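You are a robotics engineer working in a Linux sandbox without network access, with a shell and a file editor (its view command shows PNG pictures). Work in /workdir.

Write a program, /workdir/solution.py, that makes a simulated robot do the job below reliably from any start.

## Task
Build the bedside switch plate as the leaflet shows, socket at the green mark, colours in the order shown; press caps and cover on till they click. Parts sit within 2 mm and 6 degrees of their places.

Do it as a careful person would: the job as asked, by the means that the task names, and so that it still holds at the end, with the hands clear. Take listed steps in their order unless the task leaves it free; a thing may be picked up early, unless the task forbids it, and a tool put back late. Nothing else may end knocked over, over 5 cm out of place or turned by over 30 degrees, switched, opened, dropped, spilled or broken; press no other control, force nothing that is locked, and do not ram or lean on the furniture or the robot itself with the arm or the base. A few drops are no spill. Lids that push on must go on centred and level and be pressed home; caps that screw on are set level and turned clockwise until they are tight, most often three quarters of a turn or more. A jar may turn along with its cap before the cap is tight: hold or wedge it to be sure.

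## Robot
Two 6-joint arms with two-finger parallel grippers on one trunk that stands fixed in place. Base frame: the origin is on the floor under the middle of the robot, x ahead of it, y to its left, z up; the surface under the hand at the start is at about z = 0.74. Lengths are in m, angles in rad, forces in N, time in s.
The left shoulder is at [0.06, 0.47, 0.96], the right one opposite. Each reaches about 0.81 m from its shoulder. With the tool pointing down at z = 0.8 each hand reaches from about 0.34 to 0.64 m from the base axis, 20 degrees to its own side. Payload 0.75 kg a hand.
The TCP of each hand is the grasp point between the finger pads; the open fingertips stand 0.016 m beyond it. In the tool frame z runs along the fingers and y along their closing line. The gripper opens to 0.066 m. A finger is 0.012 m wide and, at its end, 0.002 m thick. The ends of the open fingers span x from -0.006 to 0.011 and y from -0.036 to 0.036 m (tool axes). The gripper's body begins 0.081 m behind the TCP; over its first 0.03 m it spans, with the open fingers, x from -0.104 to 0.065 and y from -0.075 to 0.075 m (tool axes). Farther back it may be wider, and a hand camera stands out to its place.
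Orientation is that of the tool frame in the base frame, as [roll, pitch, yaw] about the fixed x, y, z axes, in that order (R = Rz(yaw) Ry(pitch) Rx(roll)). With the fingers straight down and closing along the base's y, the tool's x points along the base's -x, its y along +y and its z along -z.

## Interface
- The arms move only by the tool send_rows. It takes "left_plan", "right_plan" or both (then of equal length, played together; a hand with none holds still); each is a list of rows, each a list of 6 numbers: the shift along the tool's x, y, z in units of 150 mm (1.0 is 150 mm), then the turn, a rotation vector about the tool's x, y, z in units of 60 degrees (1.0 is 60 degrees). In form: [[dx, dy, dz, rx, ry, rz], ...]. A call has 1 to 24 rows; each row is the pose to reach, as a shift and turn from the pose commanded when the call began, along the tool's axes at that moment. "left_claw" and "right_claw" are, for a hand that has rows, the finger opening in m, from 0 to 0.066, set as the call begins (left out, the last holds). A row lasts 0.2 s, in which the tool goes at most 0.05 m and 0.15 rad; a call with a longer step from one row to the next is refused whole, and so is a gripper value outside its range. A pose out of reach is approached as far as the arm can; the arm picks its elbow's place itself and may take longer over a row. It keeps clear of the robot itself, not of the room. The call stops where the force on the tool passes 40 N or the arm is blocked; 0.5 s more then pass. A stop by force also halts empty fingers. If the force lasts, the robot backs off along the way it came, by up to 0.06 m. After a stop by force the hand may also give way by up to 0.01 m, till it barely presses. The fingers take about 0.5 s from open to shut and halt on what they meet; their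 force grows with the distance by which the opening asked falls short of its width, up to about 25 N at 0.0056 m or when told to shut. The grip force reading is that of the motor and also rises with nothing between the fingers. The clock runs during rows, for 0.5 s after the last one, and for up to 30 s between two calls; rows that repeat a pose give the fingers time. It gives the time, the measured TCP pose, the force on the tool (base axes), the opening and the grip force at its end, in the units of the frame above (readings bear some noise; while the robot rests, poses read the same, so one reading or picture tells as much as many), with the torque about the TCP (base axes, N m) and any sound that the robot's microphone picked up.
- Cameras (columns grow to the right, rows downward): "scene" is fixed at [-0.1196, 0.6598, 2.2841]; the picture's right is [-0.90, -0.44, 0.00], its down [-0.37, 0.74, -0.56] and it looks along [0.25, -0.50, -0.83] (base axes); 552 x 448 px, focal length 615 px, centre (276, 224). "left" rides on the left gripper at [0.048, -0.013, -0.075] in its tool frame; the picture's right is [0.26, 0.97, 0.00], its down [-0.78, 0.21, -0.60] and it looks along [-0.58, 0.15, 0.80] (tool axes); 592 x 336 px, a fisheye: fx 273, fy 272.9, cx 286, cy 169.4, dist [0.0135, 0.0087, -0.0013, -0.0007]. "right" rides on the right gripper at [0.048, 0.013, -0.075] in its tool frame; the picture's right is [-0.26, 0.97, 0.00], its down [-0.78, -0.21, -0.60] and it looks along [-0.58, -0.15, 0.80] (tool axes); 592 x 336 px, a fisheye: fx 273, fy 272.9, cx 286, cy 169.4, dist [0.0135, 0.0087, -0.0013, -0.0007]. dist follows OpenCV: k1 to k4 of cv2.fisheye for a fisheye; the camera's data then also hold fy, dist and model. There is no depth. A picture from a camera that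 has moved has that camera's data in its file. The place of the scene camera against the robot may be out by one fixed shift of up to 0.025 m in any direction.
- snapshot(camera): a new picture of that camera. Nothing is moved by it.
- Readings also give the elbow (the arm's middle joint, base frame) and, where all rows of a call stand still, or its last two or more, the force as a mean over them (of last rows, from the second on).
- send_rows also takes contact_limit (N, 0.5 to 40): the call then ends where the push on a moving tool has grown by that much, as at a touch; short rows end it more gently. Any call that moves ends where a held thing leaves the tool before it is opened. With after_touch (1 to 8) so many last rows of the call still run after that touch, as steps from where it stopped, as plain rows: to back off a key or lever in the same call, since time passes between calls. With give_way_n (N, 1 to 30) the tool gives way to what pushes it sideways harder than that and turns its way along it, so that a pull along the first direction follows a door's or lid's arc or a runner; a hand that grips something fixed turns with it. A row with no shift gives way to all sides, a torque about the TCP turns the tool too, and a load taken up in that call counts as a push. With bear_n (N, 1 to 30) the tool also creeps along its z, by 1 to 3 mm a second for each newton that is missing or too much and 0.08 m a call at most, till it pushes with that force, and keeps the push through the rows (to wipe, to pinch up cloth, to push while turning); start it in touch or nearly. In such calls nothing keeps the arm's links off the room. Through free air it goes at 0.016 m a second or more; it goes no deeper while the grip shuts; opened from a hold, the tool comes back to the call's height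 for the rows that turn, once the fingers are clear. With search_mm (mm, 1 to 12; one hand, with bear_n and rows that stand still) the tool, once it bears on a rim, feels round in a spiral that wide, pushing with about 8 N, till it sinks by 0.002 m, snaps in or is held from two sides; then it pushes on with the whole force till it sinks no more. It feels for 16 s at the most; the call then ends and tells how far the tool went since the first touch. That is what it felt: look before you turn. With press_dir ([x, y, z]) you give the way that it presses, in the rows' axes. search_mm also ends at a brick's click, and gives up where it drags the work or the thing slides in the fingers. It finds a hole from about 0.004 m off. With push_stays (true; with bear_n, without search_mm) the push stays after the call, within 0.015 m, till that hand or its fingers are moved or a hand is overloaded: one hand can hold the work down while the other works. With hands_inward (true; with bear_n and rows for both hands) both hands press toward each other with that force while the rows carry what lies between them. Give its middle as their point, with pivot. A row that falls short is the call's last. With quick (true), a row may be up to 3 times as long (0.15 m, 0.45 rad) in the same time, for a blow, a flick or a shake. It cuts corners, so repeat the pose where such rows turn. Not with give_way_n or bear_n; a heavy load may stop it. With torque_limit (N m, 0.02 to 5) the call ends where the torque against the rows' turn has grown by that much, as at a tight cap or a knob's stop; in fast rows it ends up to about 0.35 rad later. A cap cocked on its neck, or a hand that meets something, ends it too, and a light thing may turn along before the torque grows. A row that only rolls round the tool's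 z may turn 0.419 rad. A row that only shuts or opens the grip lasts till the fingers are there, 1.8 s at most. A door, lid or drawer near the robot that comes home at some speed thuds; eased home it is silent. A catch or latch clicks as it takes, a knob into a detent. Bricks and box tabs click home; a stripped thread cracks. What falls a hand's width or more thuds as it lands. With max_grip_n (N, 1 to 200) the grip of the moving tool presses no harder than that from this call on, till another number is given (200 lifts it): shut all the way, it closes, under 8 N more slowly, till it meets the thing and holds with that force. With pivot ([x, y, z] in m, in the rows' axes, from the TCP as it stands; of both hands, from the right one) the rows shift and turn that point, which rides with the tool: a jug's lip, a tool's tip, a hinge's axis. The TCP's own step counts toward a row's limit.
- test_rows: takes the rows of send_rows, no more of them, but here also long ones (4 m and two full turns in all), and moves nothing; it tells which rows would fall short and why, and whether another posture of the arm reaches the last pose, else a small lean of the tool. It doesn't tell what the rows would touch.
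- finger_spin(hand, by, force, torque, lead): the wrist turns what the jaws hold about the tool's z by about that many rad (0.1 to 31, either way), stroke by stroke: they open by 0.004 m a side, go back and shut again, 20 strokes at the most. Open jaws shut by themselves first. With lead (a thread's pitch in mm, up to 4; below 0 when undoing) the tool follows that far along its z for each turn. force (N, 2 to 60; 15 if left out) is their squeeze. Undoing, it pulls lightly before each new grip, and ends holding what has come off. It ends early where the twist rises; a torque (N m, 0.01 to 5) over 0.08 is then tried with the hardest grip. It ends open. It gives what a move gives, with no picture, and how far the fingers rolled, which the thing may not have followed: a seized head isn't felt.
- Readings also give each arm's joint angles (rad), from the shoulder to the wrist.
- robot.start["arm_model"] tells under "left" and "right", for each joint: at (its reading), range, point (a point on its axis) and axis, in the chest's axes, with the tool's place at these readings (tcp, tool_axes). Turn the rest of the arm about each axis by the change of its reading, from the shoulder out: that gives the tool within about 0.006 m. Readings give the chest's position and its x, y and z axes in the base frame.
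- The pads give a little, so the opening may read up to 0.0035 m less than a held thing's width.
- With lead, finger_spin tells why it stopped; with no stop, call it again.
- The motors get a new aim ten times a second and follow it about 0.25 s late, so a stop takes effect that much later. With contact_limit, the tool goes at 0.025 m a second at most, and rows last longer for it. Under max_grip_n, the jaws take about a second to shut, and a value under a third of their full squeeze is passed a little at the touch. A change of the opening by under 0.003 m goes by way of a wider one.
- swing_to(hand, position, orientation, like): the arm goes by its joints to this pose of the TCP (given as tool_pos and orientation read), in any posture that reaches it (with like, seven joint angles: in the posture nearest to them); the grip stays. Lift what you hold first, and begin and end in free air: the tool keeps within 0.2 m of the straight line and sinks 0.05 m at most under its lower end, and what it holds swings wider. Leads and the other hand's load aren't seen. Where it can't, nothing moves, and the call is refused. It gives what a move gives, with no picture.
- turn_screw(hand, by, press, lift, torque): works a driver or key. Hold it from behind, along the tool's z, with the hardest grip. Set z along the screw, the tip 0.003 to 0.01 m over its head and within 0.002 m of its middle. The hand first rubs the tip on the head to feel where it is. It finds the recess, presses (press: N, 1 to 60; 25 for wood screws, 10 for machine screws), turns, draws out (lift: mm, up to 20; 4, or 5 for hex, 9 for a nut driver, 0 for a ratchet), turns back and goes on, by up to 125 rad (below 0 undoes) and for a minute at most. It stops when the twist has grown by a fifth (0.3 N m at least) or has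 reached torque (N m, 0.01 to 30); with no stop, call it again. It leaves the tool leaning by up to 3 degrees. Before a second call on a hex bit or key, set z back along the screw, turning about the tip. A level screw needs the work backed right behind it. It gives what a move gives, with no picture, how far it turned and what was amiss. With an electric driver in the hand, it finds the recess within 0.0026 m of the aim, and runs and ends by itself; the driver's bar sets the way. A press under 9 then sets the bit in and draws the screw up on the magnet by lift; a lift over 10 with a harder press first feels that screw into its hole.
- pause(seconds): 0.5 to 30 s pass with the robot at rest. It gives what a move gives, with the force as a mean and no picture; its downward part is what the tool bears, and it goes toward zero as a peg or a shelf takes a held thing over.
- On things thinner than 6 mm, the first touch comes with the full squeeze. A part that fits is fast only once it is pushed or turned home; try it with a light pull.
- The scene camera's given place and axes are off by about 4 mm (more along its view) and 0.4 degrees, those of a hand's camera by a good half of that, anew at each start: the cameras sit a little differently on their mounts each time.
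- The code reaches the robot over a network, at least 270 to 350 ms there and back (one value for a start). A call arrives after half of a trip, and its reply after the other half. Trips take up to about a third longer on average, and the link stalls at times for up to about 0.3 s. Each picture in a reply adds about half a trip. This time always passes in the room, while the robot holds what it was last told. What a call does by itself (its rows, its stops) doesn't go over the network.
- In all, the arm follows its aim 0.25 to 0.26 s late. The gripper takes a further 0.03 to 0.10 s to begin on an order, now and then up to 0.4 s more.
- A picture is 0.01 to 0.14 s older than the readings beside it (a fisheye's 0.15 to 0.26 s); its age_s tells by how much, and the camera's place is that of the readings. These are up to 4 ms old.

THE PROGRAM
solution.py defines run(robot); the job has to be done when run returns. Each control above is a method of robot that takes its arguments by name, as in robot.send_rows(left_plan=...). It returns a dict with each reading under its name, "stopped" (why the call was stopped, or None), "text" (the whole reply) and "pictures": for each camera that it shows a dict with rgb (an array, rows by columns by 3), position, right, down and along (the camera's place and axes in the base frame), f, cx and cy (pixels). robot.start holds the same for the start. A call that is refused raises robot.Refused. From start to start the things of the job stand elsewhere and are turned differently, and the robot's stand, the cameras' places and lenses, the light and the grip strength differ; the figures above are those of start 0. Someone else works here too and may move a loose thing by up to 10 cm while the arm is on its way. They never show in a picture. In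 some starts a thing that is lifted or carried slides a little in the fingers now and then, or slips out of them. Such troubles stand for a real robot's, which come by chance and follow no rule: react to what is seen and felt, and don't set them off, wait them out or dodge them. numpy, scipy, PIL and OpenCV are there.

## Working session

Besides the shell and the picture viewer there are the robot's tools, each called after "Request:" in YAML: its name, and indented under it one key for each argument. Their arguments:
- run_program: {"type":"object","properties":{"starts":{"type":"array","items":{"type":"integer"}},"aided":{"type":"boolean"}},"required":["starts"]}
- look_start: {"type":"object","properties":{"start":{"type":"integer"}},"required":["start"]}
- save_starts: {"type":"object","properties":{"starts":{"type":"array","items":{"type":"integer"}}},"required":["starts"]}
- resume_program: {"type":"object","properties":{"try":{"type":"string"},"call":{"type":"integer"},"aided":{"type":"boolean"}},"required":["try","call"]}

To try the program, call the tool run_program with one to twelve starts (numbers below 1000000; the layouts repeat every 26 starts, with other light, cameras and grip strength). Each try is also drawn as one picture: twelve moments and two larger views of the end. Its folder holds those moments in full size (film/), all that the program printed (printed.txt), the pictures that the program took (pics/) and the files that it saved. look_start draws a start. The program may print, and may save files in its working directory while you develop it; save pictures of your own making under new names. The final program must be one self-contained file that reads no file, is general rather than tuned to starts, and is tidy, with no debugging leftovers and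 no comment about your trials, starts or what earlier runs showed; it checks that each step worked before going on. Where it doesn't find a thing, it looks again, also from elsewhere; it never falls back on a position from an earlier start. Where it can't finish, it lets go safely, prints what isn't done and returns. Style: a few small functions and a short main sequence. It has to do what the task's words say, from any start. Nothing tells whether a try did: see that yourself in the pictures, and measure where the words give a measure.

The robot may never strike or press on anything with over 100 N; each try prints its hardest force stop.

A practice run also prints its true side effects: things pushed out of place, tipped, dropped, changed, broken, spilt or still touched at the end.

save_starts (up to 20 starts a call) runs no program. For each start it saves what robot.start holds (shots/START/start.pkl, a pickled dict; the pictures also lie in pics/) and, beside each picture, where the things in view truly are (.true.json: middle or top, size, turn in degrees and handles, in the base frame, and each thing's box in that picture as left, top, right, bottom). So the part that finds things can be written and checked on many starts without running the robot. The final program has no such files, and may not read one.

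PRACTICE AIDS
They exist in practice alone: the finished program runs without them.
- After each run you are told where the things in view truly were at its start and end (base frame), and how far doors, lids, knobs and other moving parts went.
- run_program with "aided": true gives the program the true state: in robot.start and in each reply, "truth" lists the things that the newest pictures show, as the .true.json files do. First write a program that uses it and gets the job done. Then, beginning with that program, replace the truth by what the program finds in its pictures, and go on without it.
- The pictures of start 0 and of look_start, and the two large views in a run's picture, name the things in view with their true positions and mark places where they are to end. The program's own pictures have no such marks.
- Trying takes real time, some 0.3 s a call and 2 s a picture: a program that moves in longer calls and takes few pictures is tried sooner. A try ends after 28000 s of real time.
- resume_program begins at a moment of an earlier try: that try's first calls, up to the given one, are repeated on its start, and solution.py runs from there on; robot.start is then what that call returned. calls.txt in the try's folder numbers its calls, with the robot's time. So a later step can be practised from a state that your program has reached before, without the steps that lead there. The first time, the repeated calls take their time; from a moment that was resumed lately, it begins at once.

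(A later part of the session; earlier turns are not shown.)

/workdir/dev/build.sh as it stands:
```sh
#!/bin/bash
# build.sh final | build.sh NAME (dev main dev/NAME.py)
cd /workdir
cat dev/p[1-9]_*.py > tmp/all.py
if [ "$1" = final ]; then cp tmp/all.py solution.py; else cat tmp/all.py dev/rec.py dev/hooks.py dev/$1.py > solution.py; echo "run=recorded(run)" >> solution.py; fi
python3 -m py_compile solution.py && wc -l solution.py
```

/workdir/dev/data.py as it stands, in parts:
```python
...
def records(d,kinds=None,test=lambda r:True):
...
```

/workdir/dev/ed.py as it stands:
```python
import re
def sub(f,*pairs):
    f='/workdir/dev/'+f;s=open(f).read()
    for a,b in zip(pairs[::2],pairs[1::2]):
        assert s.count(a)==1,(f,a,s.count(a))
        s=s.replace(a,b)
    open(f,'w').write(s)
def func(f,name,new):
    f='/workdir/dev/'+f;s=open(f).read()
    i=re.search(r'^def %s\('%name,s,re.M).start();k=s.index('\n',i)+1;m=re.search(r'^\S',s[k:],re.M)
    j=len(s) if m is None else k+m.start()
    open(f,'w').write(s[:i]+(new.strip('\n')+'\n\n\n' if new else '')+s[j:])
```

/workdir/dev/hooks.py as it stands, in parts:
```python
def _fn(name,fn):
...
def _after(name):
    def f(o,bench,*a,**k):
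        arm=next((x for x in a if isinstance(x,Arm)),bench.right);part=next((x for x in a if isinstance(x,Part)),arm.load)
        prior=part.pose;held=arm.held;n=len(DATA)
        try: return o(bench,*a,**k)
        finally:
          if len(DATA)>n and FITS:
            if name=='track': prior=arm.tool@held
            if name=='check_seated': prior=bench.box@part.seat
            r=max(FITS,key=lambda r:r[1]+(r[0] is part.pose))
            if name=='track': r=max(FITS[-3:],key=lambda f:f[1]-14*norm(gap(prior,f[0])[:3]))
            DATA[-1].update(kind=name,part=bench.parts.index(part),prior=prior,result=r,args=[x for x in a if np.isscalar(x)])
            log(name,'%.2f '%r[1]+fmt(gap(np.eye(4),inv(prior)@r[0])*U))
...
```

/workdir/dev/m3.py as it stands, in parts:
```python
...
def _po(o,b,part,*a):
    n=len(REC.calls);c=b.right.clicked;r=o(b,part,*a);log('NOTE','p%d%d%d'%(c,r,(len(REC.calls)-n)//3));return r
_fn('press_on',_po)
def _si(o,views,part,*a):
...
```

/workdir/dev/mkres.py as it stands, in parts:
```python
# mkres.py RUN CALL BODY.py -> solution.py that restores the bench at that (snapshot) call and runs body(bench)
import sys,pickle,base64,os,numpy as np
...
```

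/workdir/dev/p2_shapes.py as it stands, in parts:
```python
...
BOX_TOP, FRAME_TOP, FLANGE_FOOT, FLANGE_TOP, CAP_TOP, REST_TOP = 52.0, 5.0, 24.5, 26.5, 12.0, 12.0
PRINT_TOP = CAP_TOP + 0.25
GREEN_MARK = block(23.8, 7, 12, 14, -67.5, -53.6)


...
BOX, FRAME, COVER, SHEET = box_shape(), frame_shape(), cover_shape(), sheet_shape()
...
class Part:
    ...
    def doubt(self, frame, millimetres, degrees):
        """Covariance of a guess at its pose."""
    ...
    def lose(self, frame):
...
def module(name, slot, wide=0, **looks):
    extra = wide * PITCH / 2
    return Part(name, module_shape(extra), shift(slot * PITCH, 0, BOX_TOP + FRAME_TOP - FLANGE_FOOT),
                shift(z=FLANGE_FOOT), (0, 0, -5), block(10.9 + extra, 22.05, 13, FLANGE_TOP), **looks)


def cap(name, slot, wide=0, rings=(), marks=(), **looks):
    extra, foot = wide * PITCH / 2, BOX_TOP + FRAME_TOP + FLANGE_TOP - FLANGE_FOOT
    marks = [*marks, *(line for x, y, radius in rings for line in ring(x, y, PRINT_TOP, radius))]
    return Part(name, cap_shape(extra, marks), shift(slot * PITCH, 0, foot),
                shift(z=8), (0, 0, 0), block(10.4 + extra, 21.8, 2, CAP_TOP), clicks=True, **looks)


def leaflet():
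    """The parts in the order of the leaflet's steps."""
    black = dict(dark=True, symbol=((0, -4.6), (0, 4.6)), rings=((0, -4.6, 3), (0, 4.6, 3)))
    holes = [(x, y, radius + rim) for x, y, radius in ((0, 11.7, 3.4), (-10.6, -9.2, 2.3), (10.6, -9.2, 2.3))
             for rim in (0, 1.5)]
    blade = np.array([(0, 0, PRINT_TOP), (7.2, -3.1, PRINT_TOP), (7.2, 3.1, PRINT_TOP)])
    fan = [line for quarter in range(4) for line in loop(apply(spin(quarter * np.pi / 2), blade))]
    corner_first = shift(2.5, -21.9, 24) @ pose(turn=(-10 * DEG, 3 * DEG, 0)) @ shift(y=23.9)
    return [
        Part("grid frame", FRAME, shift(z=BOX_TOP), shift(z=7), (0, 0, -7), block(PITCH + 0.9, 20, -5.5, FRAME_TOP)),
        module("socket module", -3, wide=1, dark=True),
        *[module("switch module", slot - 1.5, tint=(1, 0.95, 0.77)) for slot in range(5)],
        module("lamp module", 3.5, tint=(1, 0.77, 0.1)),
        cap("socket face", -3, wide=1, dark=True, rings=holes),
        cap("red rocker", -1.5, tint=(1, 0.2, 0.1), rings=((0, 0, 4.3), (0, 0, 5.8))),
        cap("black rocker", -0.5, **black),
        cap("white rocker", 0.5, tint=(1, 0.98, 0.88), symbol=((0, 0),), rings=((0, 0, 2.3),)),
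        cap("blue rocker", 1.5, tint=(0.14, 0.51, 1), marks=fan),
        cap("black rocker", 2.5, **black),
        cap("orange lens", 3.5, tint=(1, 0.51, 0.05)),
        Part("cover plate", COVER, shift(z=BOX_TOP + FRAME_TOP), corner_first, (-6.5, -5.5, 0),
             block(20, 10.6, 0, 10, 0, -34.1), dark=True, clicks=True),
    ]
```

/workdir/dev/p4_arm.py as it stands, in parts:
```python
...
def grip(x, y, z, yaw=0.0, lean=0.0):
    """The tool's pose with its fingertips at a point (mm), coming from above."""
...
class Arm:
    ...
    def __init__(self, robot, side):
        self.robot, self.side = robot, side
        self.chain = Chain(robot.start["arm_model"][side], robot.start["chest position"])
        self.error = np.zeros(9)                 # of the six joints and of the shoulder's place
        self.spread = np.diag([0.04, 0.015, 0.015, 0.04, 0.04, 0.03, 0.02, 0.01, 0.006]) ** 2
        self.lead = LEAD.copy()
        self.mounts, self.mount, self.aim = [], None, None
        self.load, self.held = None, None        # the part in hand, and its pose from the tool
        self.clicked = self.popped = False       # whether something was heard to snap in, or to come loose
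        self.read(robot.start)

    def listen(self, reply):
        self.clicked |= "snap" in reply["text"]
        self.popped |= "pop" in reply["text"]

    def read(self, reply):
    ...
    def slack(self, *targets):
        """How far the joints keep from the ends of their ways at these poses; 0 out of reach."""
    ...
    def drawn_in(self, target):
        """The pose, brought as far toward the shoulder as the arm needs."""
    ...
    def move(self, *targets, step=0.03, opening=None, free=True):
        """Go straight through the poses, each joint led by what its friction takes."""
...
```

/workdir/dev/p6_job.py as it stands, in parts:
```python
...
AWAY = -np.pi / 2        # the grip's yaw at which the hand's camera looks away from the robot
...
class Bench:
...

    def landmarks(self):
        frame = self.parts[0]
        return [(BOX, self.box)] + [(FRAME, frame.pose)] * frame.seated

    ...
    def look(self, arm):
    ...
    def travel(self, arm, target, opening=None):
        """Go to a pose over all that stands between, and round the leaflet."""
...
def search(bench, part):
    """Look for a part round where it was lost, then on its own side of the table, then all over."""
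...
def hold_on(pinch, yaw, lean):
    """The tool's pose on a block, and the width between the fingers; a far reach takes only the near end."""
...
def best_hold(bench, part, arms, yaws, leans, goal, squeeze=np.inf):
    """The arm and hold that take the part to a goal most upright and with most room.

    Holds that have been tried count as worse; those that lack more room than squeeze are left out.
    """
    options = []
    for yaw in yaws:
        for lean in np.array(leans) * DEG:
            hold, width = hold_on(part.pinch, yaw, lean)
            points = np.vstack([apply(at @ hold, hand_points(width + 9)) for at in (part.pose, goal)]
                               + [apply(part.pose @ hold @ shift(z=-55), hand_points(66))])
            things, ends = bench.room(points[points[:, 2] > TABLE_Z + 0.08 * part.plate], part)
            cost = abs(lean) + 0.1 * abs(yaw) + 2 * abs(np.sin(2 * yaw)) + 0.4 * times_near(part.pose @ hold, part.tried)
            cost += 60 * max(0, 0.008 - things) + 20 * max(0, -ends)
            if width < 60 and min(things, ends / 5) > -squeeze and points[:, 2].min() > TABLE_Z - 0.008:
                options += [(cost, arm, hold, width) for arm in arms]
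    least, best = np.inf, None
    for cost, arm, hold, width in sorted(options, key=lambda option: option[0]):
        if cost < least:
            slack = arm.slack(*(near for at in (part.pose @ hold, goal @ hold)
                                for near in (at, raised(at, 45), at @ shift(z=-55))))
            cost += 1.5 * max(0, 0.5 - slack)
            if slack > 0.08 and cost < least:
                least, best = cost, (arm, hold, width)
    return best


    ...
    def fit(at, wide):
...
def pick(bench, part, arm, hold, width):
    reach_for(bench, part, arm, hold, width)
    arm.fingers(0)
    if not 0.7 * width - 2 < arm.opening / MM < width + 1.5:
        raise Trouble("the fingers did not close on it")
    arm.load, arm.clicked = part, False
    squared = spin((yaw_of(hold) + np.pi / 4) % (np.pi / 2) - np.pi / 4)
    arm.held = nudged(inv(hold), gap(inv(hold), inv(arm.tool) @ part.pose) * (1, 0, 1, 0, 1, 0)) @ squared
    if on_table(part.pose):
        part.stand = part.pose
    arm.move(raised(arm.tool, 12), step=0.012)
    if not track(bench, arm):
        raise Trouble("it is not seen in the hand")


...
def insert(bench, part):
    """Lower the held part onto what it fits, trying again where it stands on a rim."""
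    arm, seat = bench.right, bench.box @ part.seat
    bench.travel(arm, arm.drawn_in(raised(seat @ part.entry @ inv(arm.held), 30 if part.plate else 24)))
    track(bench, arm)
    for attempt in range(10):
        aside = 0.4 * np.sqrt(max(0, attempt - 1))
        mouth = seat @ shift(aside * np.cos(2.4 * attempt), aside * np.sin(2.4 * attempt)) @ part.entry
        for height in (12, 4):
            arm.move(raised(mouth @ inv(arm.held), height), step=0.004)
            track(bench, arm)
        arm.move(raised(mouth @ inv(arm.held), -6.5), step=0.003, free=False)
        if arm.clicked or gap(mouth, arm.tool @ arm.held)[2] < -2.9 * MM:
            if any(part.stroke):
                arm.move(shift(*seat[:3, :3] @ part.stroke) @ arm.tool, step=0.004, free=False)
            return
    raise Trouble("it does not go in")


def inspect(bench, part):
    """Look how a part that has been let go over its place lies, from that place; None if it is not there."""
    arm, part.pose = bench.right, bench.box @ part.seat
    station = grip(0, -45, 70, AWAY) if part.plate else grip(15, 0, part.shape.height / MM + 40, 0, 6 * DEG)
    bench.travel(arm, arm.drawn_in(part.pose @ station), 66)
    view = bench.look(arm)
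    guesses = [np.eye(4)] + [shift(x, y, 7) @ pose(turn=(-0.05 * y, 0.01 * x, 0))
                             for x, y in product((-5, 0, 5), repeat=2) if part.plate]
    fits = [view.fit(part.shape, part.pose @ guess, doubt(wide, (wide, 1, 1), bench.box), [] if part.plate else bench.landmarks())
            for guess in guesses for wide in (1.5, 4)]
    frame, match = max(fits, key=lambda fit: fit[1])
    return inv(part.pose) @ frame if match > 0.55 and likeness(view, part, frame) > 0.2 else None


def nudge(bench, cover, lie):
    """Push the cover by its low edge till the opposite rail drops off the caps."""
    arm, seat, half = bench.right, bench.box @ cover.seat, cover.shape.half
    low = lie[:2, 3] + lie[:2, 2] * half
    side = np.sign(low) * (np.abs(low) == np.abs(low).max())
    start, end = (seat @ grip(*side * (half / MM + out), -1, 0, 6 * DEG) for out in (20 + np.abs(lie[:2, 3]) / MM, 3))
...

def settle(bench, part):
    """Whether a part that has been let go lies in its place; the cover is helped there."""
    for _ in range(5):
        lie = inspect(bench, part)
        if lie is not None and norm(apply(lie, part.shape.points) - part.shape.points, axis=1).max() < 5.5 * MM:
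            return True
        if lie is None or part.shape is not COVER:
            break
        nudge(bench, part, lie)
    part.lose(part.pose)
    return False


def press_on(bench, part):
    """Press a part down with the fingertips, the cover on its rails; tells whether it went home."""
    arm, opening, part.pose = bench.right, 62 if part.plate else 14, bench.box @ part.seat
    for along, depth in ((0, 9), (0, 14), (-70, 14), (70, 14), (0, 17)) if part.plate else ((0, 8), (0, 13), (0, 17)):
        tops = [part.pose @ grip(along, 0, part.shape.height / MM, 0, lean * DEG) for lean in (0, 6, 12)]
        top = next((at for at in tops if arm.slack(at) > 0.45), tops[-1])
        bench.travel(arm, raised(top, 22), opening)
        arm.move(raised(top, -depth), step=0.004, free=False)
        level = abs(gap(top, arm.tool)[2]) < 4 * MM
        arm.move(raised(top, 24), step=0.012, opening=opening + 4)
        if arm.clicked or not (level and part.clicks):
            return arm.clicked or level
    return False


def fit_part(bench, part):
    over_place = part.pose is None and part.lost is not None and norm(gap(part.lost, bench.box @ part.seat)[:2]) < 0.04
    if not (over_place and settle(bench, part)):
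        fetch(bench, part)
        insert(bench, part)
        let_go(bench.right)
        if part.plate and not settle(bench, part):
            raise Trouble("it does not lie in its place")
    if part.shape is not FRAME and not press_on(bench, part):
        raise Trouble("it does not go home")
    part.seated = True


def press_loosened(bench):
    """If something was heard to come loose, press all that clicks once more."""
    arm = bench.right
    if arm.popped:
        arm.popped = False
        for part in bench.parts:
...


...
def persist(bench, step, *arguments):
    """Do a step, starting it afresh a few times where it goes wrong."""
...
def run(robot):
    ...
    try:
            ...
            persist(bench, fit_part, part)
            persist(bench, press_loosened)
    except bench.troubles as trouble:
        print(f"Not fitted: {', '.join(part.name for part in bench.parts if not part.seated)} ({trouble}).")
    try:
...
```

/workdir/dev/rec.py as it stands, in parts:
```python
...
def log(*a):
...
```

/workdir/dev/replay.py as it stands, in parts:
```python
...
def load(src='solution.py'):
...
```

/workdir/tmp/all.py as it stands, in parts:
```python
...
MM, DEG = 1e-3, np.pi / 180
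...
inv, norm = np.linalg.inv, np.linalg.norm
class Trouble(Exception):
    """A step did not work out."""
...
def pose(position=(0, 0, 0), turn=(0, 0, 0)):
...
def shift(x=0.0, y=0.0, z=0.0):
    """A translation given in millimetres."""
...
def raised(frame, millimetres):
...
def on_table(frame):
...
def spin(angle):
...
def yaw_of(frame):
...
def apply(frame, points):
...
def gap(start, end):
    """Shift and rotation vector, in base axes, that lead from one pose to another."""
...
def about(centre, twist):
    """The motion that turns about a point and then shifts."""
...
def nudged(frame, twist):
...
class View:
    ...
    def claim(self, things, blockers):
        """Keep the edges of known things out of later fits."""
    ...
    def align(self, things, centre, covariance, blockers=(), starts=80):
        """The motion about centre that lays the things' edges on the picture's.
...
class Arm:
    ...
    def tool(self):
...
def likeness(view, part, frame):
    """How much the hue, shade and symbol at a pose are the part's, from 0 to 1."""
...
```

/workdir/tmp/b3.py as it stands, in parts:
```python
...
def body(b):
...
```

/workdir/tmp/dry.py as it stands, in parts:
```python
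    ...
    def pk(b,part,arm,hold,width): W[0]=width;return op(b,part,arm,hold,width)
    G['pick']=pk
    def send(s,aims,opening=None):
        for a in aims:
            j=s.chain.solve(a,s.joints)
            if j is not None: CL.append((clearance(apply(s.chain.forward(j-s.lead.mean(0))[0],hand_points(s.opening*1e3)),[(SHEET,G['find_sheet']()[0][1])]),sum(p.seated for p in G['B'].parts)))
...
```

```bash
cd /workdir && cat > tmp/e.py <<'EOF'
import sys;sys.path.insert(0,'dev')
from ed import *
sub('p4_arm.py','''        self.clicked = self.popped = False       # whether something was heard to snap in, or to come loose
''','''        self.clicks = 0                          # things heard to snap in, less those heard to come loose
''','''        self.clicked |= "snap" in reply["text"]
        self.popped |= "pop" in reply["text"]
''','''        heard = reply["text"].partition("heard:")[2]
        self.clicks += heard.count("snap") - heard.count("pop")
''')
sub('p2_shapes.py','shift(z=FLANGE_FOOT), (0, 0, -5)','shift(0, -DRIFT, FLANGE_FOOT), (0, 0, -5)',
'shift(z=8), (0, 0, 0)','shift(0, -DRIFT, 8), (0, 0, 0)',
'''PRINT_TOP = CAP_TOP + 0.25
''','''PRINT_TOP = CAP_TOP + 0.25
DRIFT = 0.8   # a part comes down this much farther from the robot than it is aimed
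''',
'shift(2.5, -21.9, 24) @ pose(turn=(-10 * DEG, 3 * DEG, 0))','shift(2.5, -21.9 - DRIFT, 27.5) @ pose(turn=(-12 * DEG, 3 * DEG, 0))',
'(-6.5, -5.5, 0)','(-5.5, -5.5, 1)')
sub('p6_job.py','''    def landmarks(self):
''','''    def clicks(self):
        return self.left.clicks + self.right.clicks

    def landmarks(self):
''','''    Holds that have been tried count as worse; those that lack more room than squeeze are left out.
    """
    options = []
''','''    Holds that have been tried count as worse. Left out are those that lack more
    room than squeeze and those that would jam on two corners.
    """
    options, diagonal = [], norm(np.ptp(part.pinch[:2], axis=1))
''','if width < 60 and','if width < 0.93 * diagonal and',
'''    if not 0.7 * width - 2 < arm.opening / MM < width + 1.5:
        raise Trouble("the fingers did not close on it")
    arm.load, arm.clicked = part, False
    squared = spin((yaw_of(hold) + np.pi / 4) % (np.pi / 2) - np.pi / 4)
    arm.held = nudged(inv(hold), gap(inv(hold), inv(arm.tool) @ part.pose) * (1, 0, 1, 0, 1, 0)) @ squared
''','''    askew = (yaw_of(hold) + np.pi / 4) % (np.pi / 2) - np.pi / 4
    if not -7 < arm.opening / MM - hold_on(part.pinch, yaw_of(hold) - askew, 0)[1] < 1.5:
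        raise Trouble("the fingers did not close on it")
    arm.load = part
    arm.held = nudged(inv(hold), gap(inv(hold), inv(arm.tool) @ part.pose) * (1, 0, 1, 0, 1, 0)) @ spin(askew)
''','''    arm, seat = bench.right, bench.box @ part.seat
    bench.travel(arm, arm.drawn_in(raised(seat @ part.entry''','''    arm, seat, clicks = bench.right, bench.box @ part.seat, bench.clicks()
    bench.travel(arm, arm.drawn_in(raised(seat @ part.entry''','if arm.clicked or gap(mouth','if bench.clicks() > clicks or gap(mouth',
'''            persist(bench, press_loosened)
''','')
func('p6_job.py','inspect','''
def inspect(bench, part):
    """Look how a part that has been let go over its place lies, from that place; None if it is not there."""
    arm, seat = bench.right, bench.box @ part.seat
    part.pose = seat
    station = grip(0, -45, 70, AWAY) if part.plate else grip(15, 0, part.shape.height / MM + 40, 0, 6 * DEG)
    bench.travel(arm, arm.drawn_in(seat @ station), 66)
    view = bench.look(arm)
    caps = [(other.shape, other.pose) for other in bench.parts if other.clicks and other.seated and part.plate]
    if caps:
        below = [(part.shape, raised(seat, -1))]
        view.camera = inv(about(seat[:3, 3], view.align(caps, seat[:3, 3], doubt(1.5, 0.3), below)[0])) @ view.camera
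        view.claim(caps, below)
    fits = [view.fit(part.shape, seat, doubt((3, 3, 1), (0.3, 0.2, 1), seat), caps)]
    fits += [view.fit(part.shape, seat @ shift(x, y, 7) @ pose(turn=(-0.05 * y, 0.01 * x, 0)),
                      doubt((4, 4, 2), (3, 0.4 if part.plate else 3, 1), seat), caps) for x, y in product((-5, 0, 5), repeat=2)]
    frame, match = max(fits, key=lambda fit: fit[1] + 0.05 * (fit is fits[0]))
    return inv(seat) @ frame if match > 0.5 and likeness(view, part, frame) > 0.2 else None
''')
func('p6_job.py','nudge','''
def nudge(bench, cover, lie, beyond):
    """Push the cover by its low edge to the middle, or so far beyond, for the opposite rail to drop off the caps."""
    arm, seat, half = bench.right, bench.box @ cover.seat, cover.shape.half
    low = lie[:2, 3] + lie[:2, 2] * half
    side = np.sign(low) * (np.abs(low) == np.abs(low).max())
    start, end = (seat @ grip(*side * (half / MM + out), -1, 0, 6 * DEG) for out in (20 + np.abs(lie[:2, 3]) / MM, 7 - beyond))
    bench.travel(arm, arm.drawn_in(raised(start, 35)), 0)
    bench.look(arm)
    arm.move(start, step=0.012)
    arm.move(end, step=0.003, free=False)
    arm.move(start, arm.drawn_in(raised(start, 35)), step=0.012)
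''')
func('p6_job.py','settle','''
def settle(bench, part):
    """Whether a part that has been let go lies in its place; the cover is helped there."""
    for attempt in range(7):
        lie = inspect(bench, part)
        if lie is not None and np.abs(apply(lie, part.shape.points) - part.shape.points).max() < 5.5 * MM:
            part.pose = part.pose @ lie
            return True
        if lie is None or part.shape is not COVER:
            break
        nudge(bench, part, lie, 0.7 * attempt)
    part.lose(part.pose)
    return False
''')
func('p6_job.py','press_on','''
def press(bench, part, depth):
    """Press on a part with the fingertips, and rub the cover toward its middle; tells whether its top is at its height."""
    arm, seat, clicks, opening = bench.right, bench.box @ part.seat, bench.clicks(), 62 if part.plate else 14
    tops = [seat @ grip(0, 0, part.shape.height / MM, 0, lean * DEG) for lean in (0, 6, 12)]
    top = next((at for at in tops if arm.slack(at) > 0.45), tops[-1])
    bench.travel(arm, raised(top, 22), opening)
    arm.move(raised(top, -depth), step=0.004, free=False)
    level, inward = abs(gap(top, arm.tool)[2]) < 4.5 * MM, gap(part.pose, seat)[:2]
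    for way in (3, 6, 9, 12):
        if level and part.plate and bench.clicks() <= clicks:
            arm.move(shift(*way * inward / (norm(inward) + 1e-4), -depth) @ top, step=0.004, free=False)
    arm.move(raised(top, 24), step=0.012, opening=opening + 4)
    return level


def press_home(bench, part):
    """Press the part down, then harder, and what has come loose too, till a click has been heard for each."""
    clicking = [other for other in bench.parts if other.clicks and (other.seated or other is part)]
    if not press(bench, part, 9):
        raise Trouble("it does not go down")
    for depth, other in product((13, 17), reversed(clicking)):
        if bench.clicks() < len(clicking):
            press(bench, other, depth)
    if bench.clicks() < len(clicking):
        raise Trouble("it does not click")
''')
func('p6_job.py','press_loosened','')
sub('p6_job.py','''    if part.shape is not FRAME and not press_on(bench, part):
        raise Trouble("it does not go home")
    part.seated = True
''','''    if part.shape is not FRAME:
        press_home(bench, part)
    part.pose, part.seated = bench.box @ part.seat, True
''')
sub('m3.py','''    n=len(REC.calls);c=b.right.clicked;r=o(b,part,*a);log('NOTE','p%d%d%d'%(c,r,(len(REC.calls)-n)//3));return r
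_fn('press_on',_po)''','''    n=len(REC.calls);r=o(b,part,*a);log('NOTE','p%d:%d:%d'%(a[0],r,len(REC.calls)-n-3));return r
_fn('press',_po)''')
sub('hooks.py',"            if name=='track': r=","            if name=='check_seated': r=max(FITS[-10:],key=lambda f:f[1]+.05*(f is FITS[-10]))\n            if name=='track': r=")
sub('mkres.py',"    body(b)\n","    arm.clicks=sum(p.clicks and p.seated for p in b.parts)\n    body(b)\n")
EOF
python3 tmp/e.py && dev/build.sh m3 && cat tmp/b2.py tmp/b3.py; python3 - <<'EOF'
import glob,re,numpy as np
# touch heights in first presses of run 022
for d in sorted(glob.glob('/workdir/runs/022*/dev.txt')):
    L=open(d).read().split('\n');o=[]
    for i,l in enumerate(L):
        if re.search(r'NOTE p\d\d1$',l):
            m=[x for x in L[i-6:i] if ' move ' in x][-2];o.append(float(re.search(r'miss \[\S+ \S+ (\S+)',m)[1])-8)
    print(d[-15:-8],np.round(o,1))
EOF
```

```text
1356 solution.py
def body(b):
    p=b.right.load
    def mv(o,s,*a,**k):
        o(s,*a,**k)
        if not k.get('free',True): peek(('cover plate','white rocker'))
    _wrap(Arm,'move',mv)
    insert(b,p);let_go(b.right);check_seated(b,p);press_on(b,p)
SAB=[(0,5,0),(0,-5,0),(-15,-15,3),(2,16,0),(6,0,0)]
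def body(b):
    p=b.right.load;arm=b.right
    def lg(o,arm):
        if SAB and not on_table(arm.tool@arm.held):
            x,y,a=SAB.pop(0);log('NOTE sab',x,y,a)
            arm.move(raised(arm.tool,18),b.box@p.seat@shift(x,y,21)@spin(a*DEG)@inv(arm.held),step=.01)
        o(arm);peek()
    _fn('let_go',lg)
    insert(b,p);let_go(arm)
    try: check_seated(b,p)
    except Trouble: pass
    recover(b)
    persist(b,fit_part,p)
start78 [ 2.2  1.9  2.   2.1  1.8  2.3  2.   1.   1.7  1.1  1.4  1.1  1.1  1.1
  3.2  2.4 13.8]
start80 [1.9 1.5 1.8 1.4 1.8 1.4 1.5 1.  0.7 1.2 1.  0.6 0.8 0.7 3.1]
start82 [3.  2.8 2.4 2.5 2.5 2.3 2.6 1.8 1.7 1.7 1.3 2.  1.7 1.2 4.1 2.7]
start87 [2.]
```

```bash
cd /workdir && cat > tmp/e.py <<'EOF'
import sys;sys.path.insert(0,'dev')
from ed import *
sub('p6_job.py','abs(gap(top, arm.tool)[2]) < 4.5 * MM','-1.5 < gap(top, arm.tool)[2] / MM < 5.5')
EOF
python3 tmp/e.py; cat dev/m3.py > dev/m4.py; cat >> dev/m4.py <<'EOF'
SAB=[1]
def _lg(o,arm):
    if SAB and arm.load.shape is COVER and not on_table(arm.tool@arm.held):
        SAB.pop();k=int(abs(REC.start['left_tool_pos'][0])*1e4+abs(REC.start['right_tool_pos'][1])*1e4)%10
        if k<5:
            x,y,a=[(0,6,0),(0,-8,0),(-9,-10,2),(7,10,-1),(6,-2,0)][k];log('NOTE sab',x,y,a)
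            arm.move(raised(arm.tool,14),B.box@arm.load.seat@shift(x,y,20)@spin(a*DEG)@inv(arm.held),step=.01)
    o(arm)
_fn('let_go',_lg)
EOF
dev/build.sh m4; echo 9 3|xargs -P2 -n1 python3 tmp/dry.py | cut -c1-250; cat > tmp/i2.py <<'EOF'
import sys;sys.path.insert(0,'dev')
from data import *
import data
for d in sum((runs(p) for p in sys.argv[1:]),[]):
    o=[]
    for r in records(d,('check_seated',)):
        b=r.bench;b.travel=lambda *a:0;b.look=lambda a:r.view;b.right=NS(drawn_in=lambda a:a,load=None,held=None)
        lie=inspect(b,r.part)
        o.append(r.view.n+r.part.name[0]+('None' if lie is None else '%.1f'%(np.abs(apply(lie,r.part.shape.points)-r.part.shape.points).max()*1e3)))
    print(*o)
EOF
python3 tmp/i2.py '022*'
```

```text
1365 solution.py
Not fitted: socket module, switch module, switch module, switch module, switch module, switch module, lamp module, socket face, red rocker, black rocker, white rocker, blue rocker, black rocker, orange lens, cover plate (it does not go down).
9 5s cl58@1 1 r0 l50 r0 ['TROUBLE it does not go down', 'TROUBLE it does not go down', 'TROUBLE it does not go down', 'TROUBLE it does not go down']
Not fitted: socket module, switch module, switch module, switch module, switch module, switch module, lamp module, socket face, red rocker, black rocker, white rocker, blue rocker, black rocker, orange lens, cover plate (it does not go down).
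3 5s cl59@1 1 r0 l55 r12 ['TROUBLE it does not go down', 'TROUBLE it does not go down', 'TROUBLE it does not go down', 'TROUBLE it does not go down']
78:80g1.7 78:529c20.6 78:535c11.5 78:541c2.4
80:80g2.0 80:577c1.6 80:583c2.0 80:589c3.0 80:595c2.8 80:601c3.0 80:610c3.0 80:616c2.9 80:622c2.8 80:628c2.9 80:634c0.9
82:85g1.9 82:559c1.2 82:565c1.5 82:585c1.9 82:605c2.0 82:625c2.0 82:645c2.0 82:665c2.1 82:671c1.5
87:85g1.7
```

```bash
cd /workdir && python3 - <<'EOF'
s=open('tmp/dry.py').read()
s=s.replace("    G['pick']=pk\n","    G['pick']=pk\n    def pr(b,part,d,o=G['press']): o(b,part,d);b.right.clicks+=part.clicks;return True\n    G['press']=pr\n")
open('tmp/dry.py','w').write(s)
EOF
echo 9 3|xargs -P2 -n1 python3 tmp/dry.py | cut -c1-250
```

```text
9 22s cl39@10 16 r0 l50 r0 r8 l0 r0 l0 r0 l0 r0 l25 r0 l45 r0 r0 r12 r0 r12 r0 r0 r0 r0 []
3 24s cl59@1 16 r0 l55 r12 r20 r4 l25 r0 l25 r0 l25 r0 l25 r0 l35 r0 r12 r0 r0 r0 r16 r0 r0 r0 []
```

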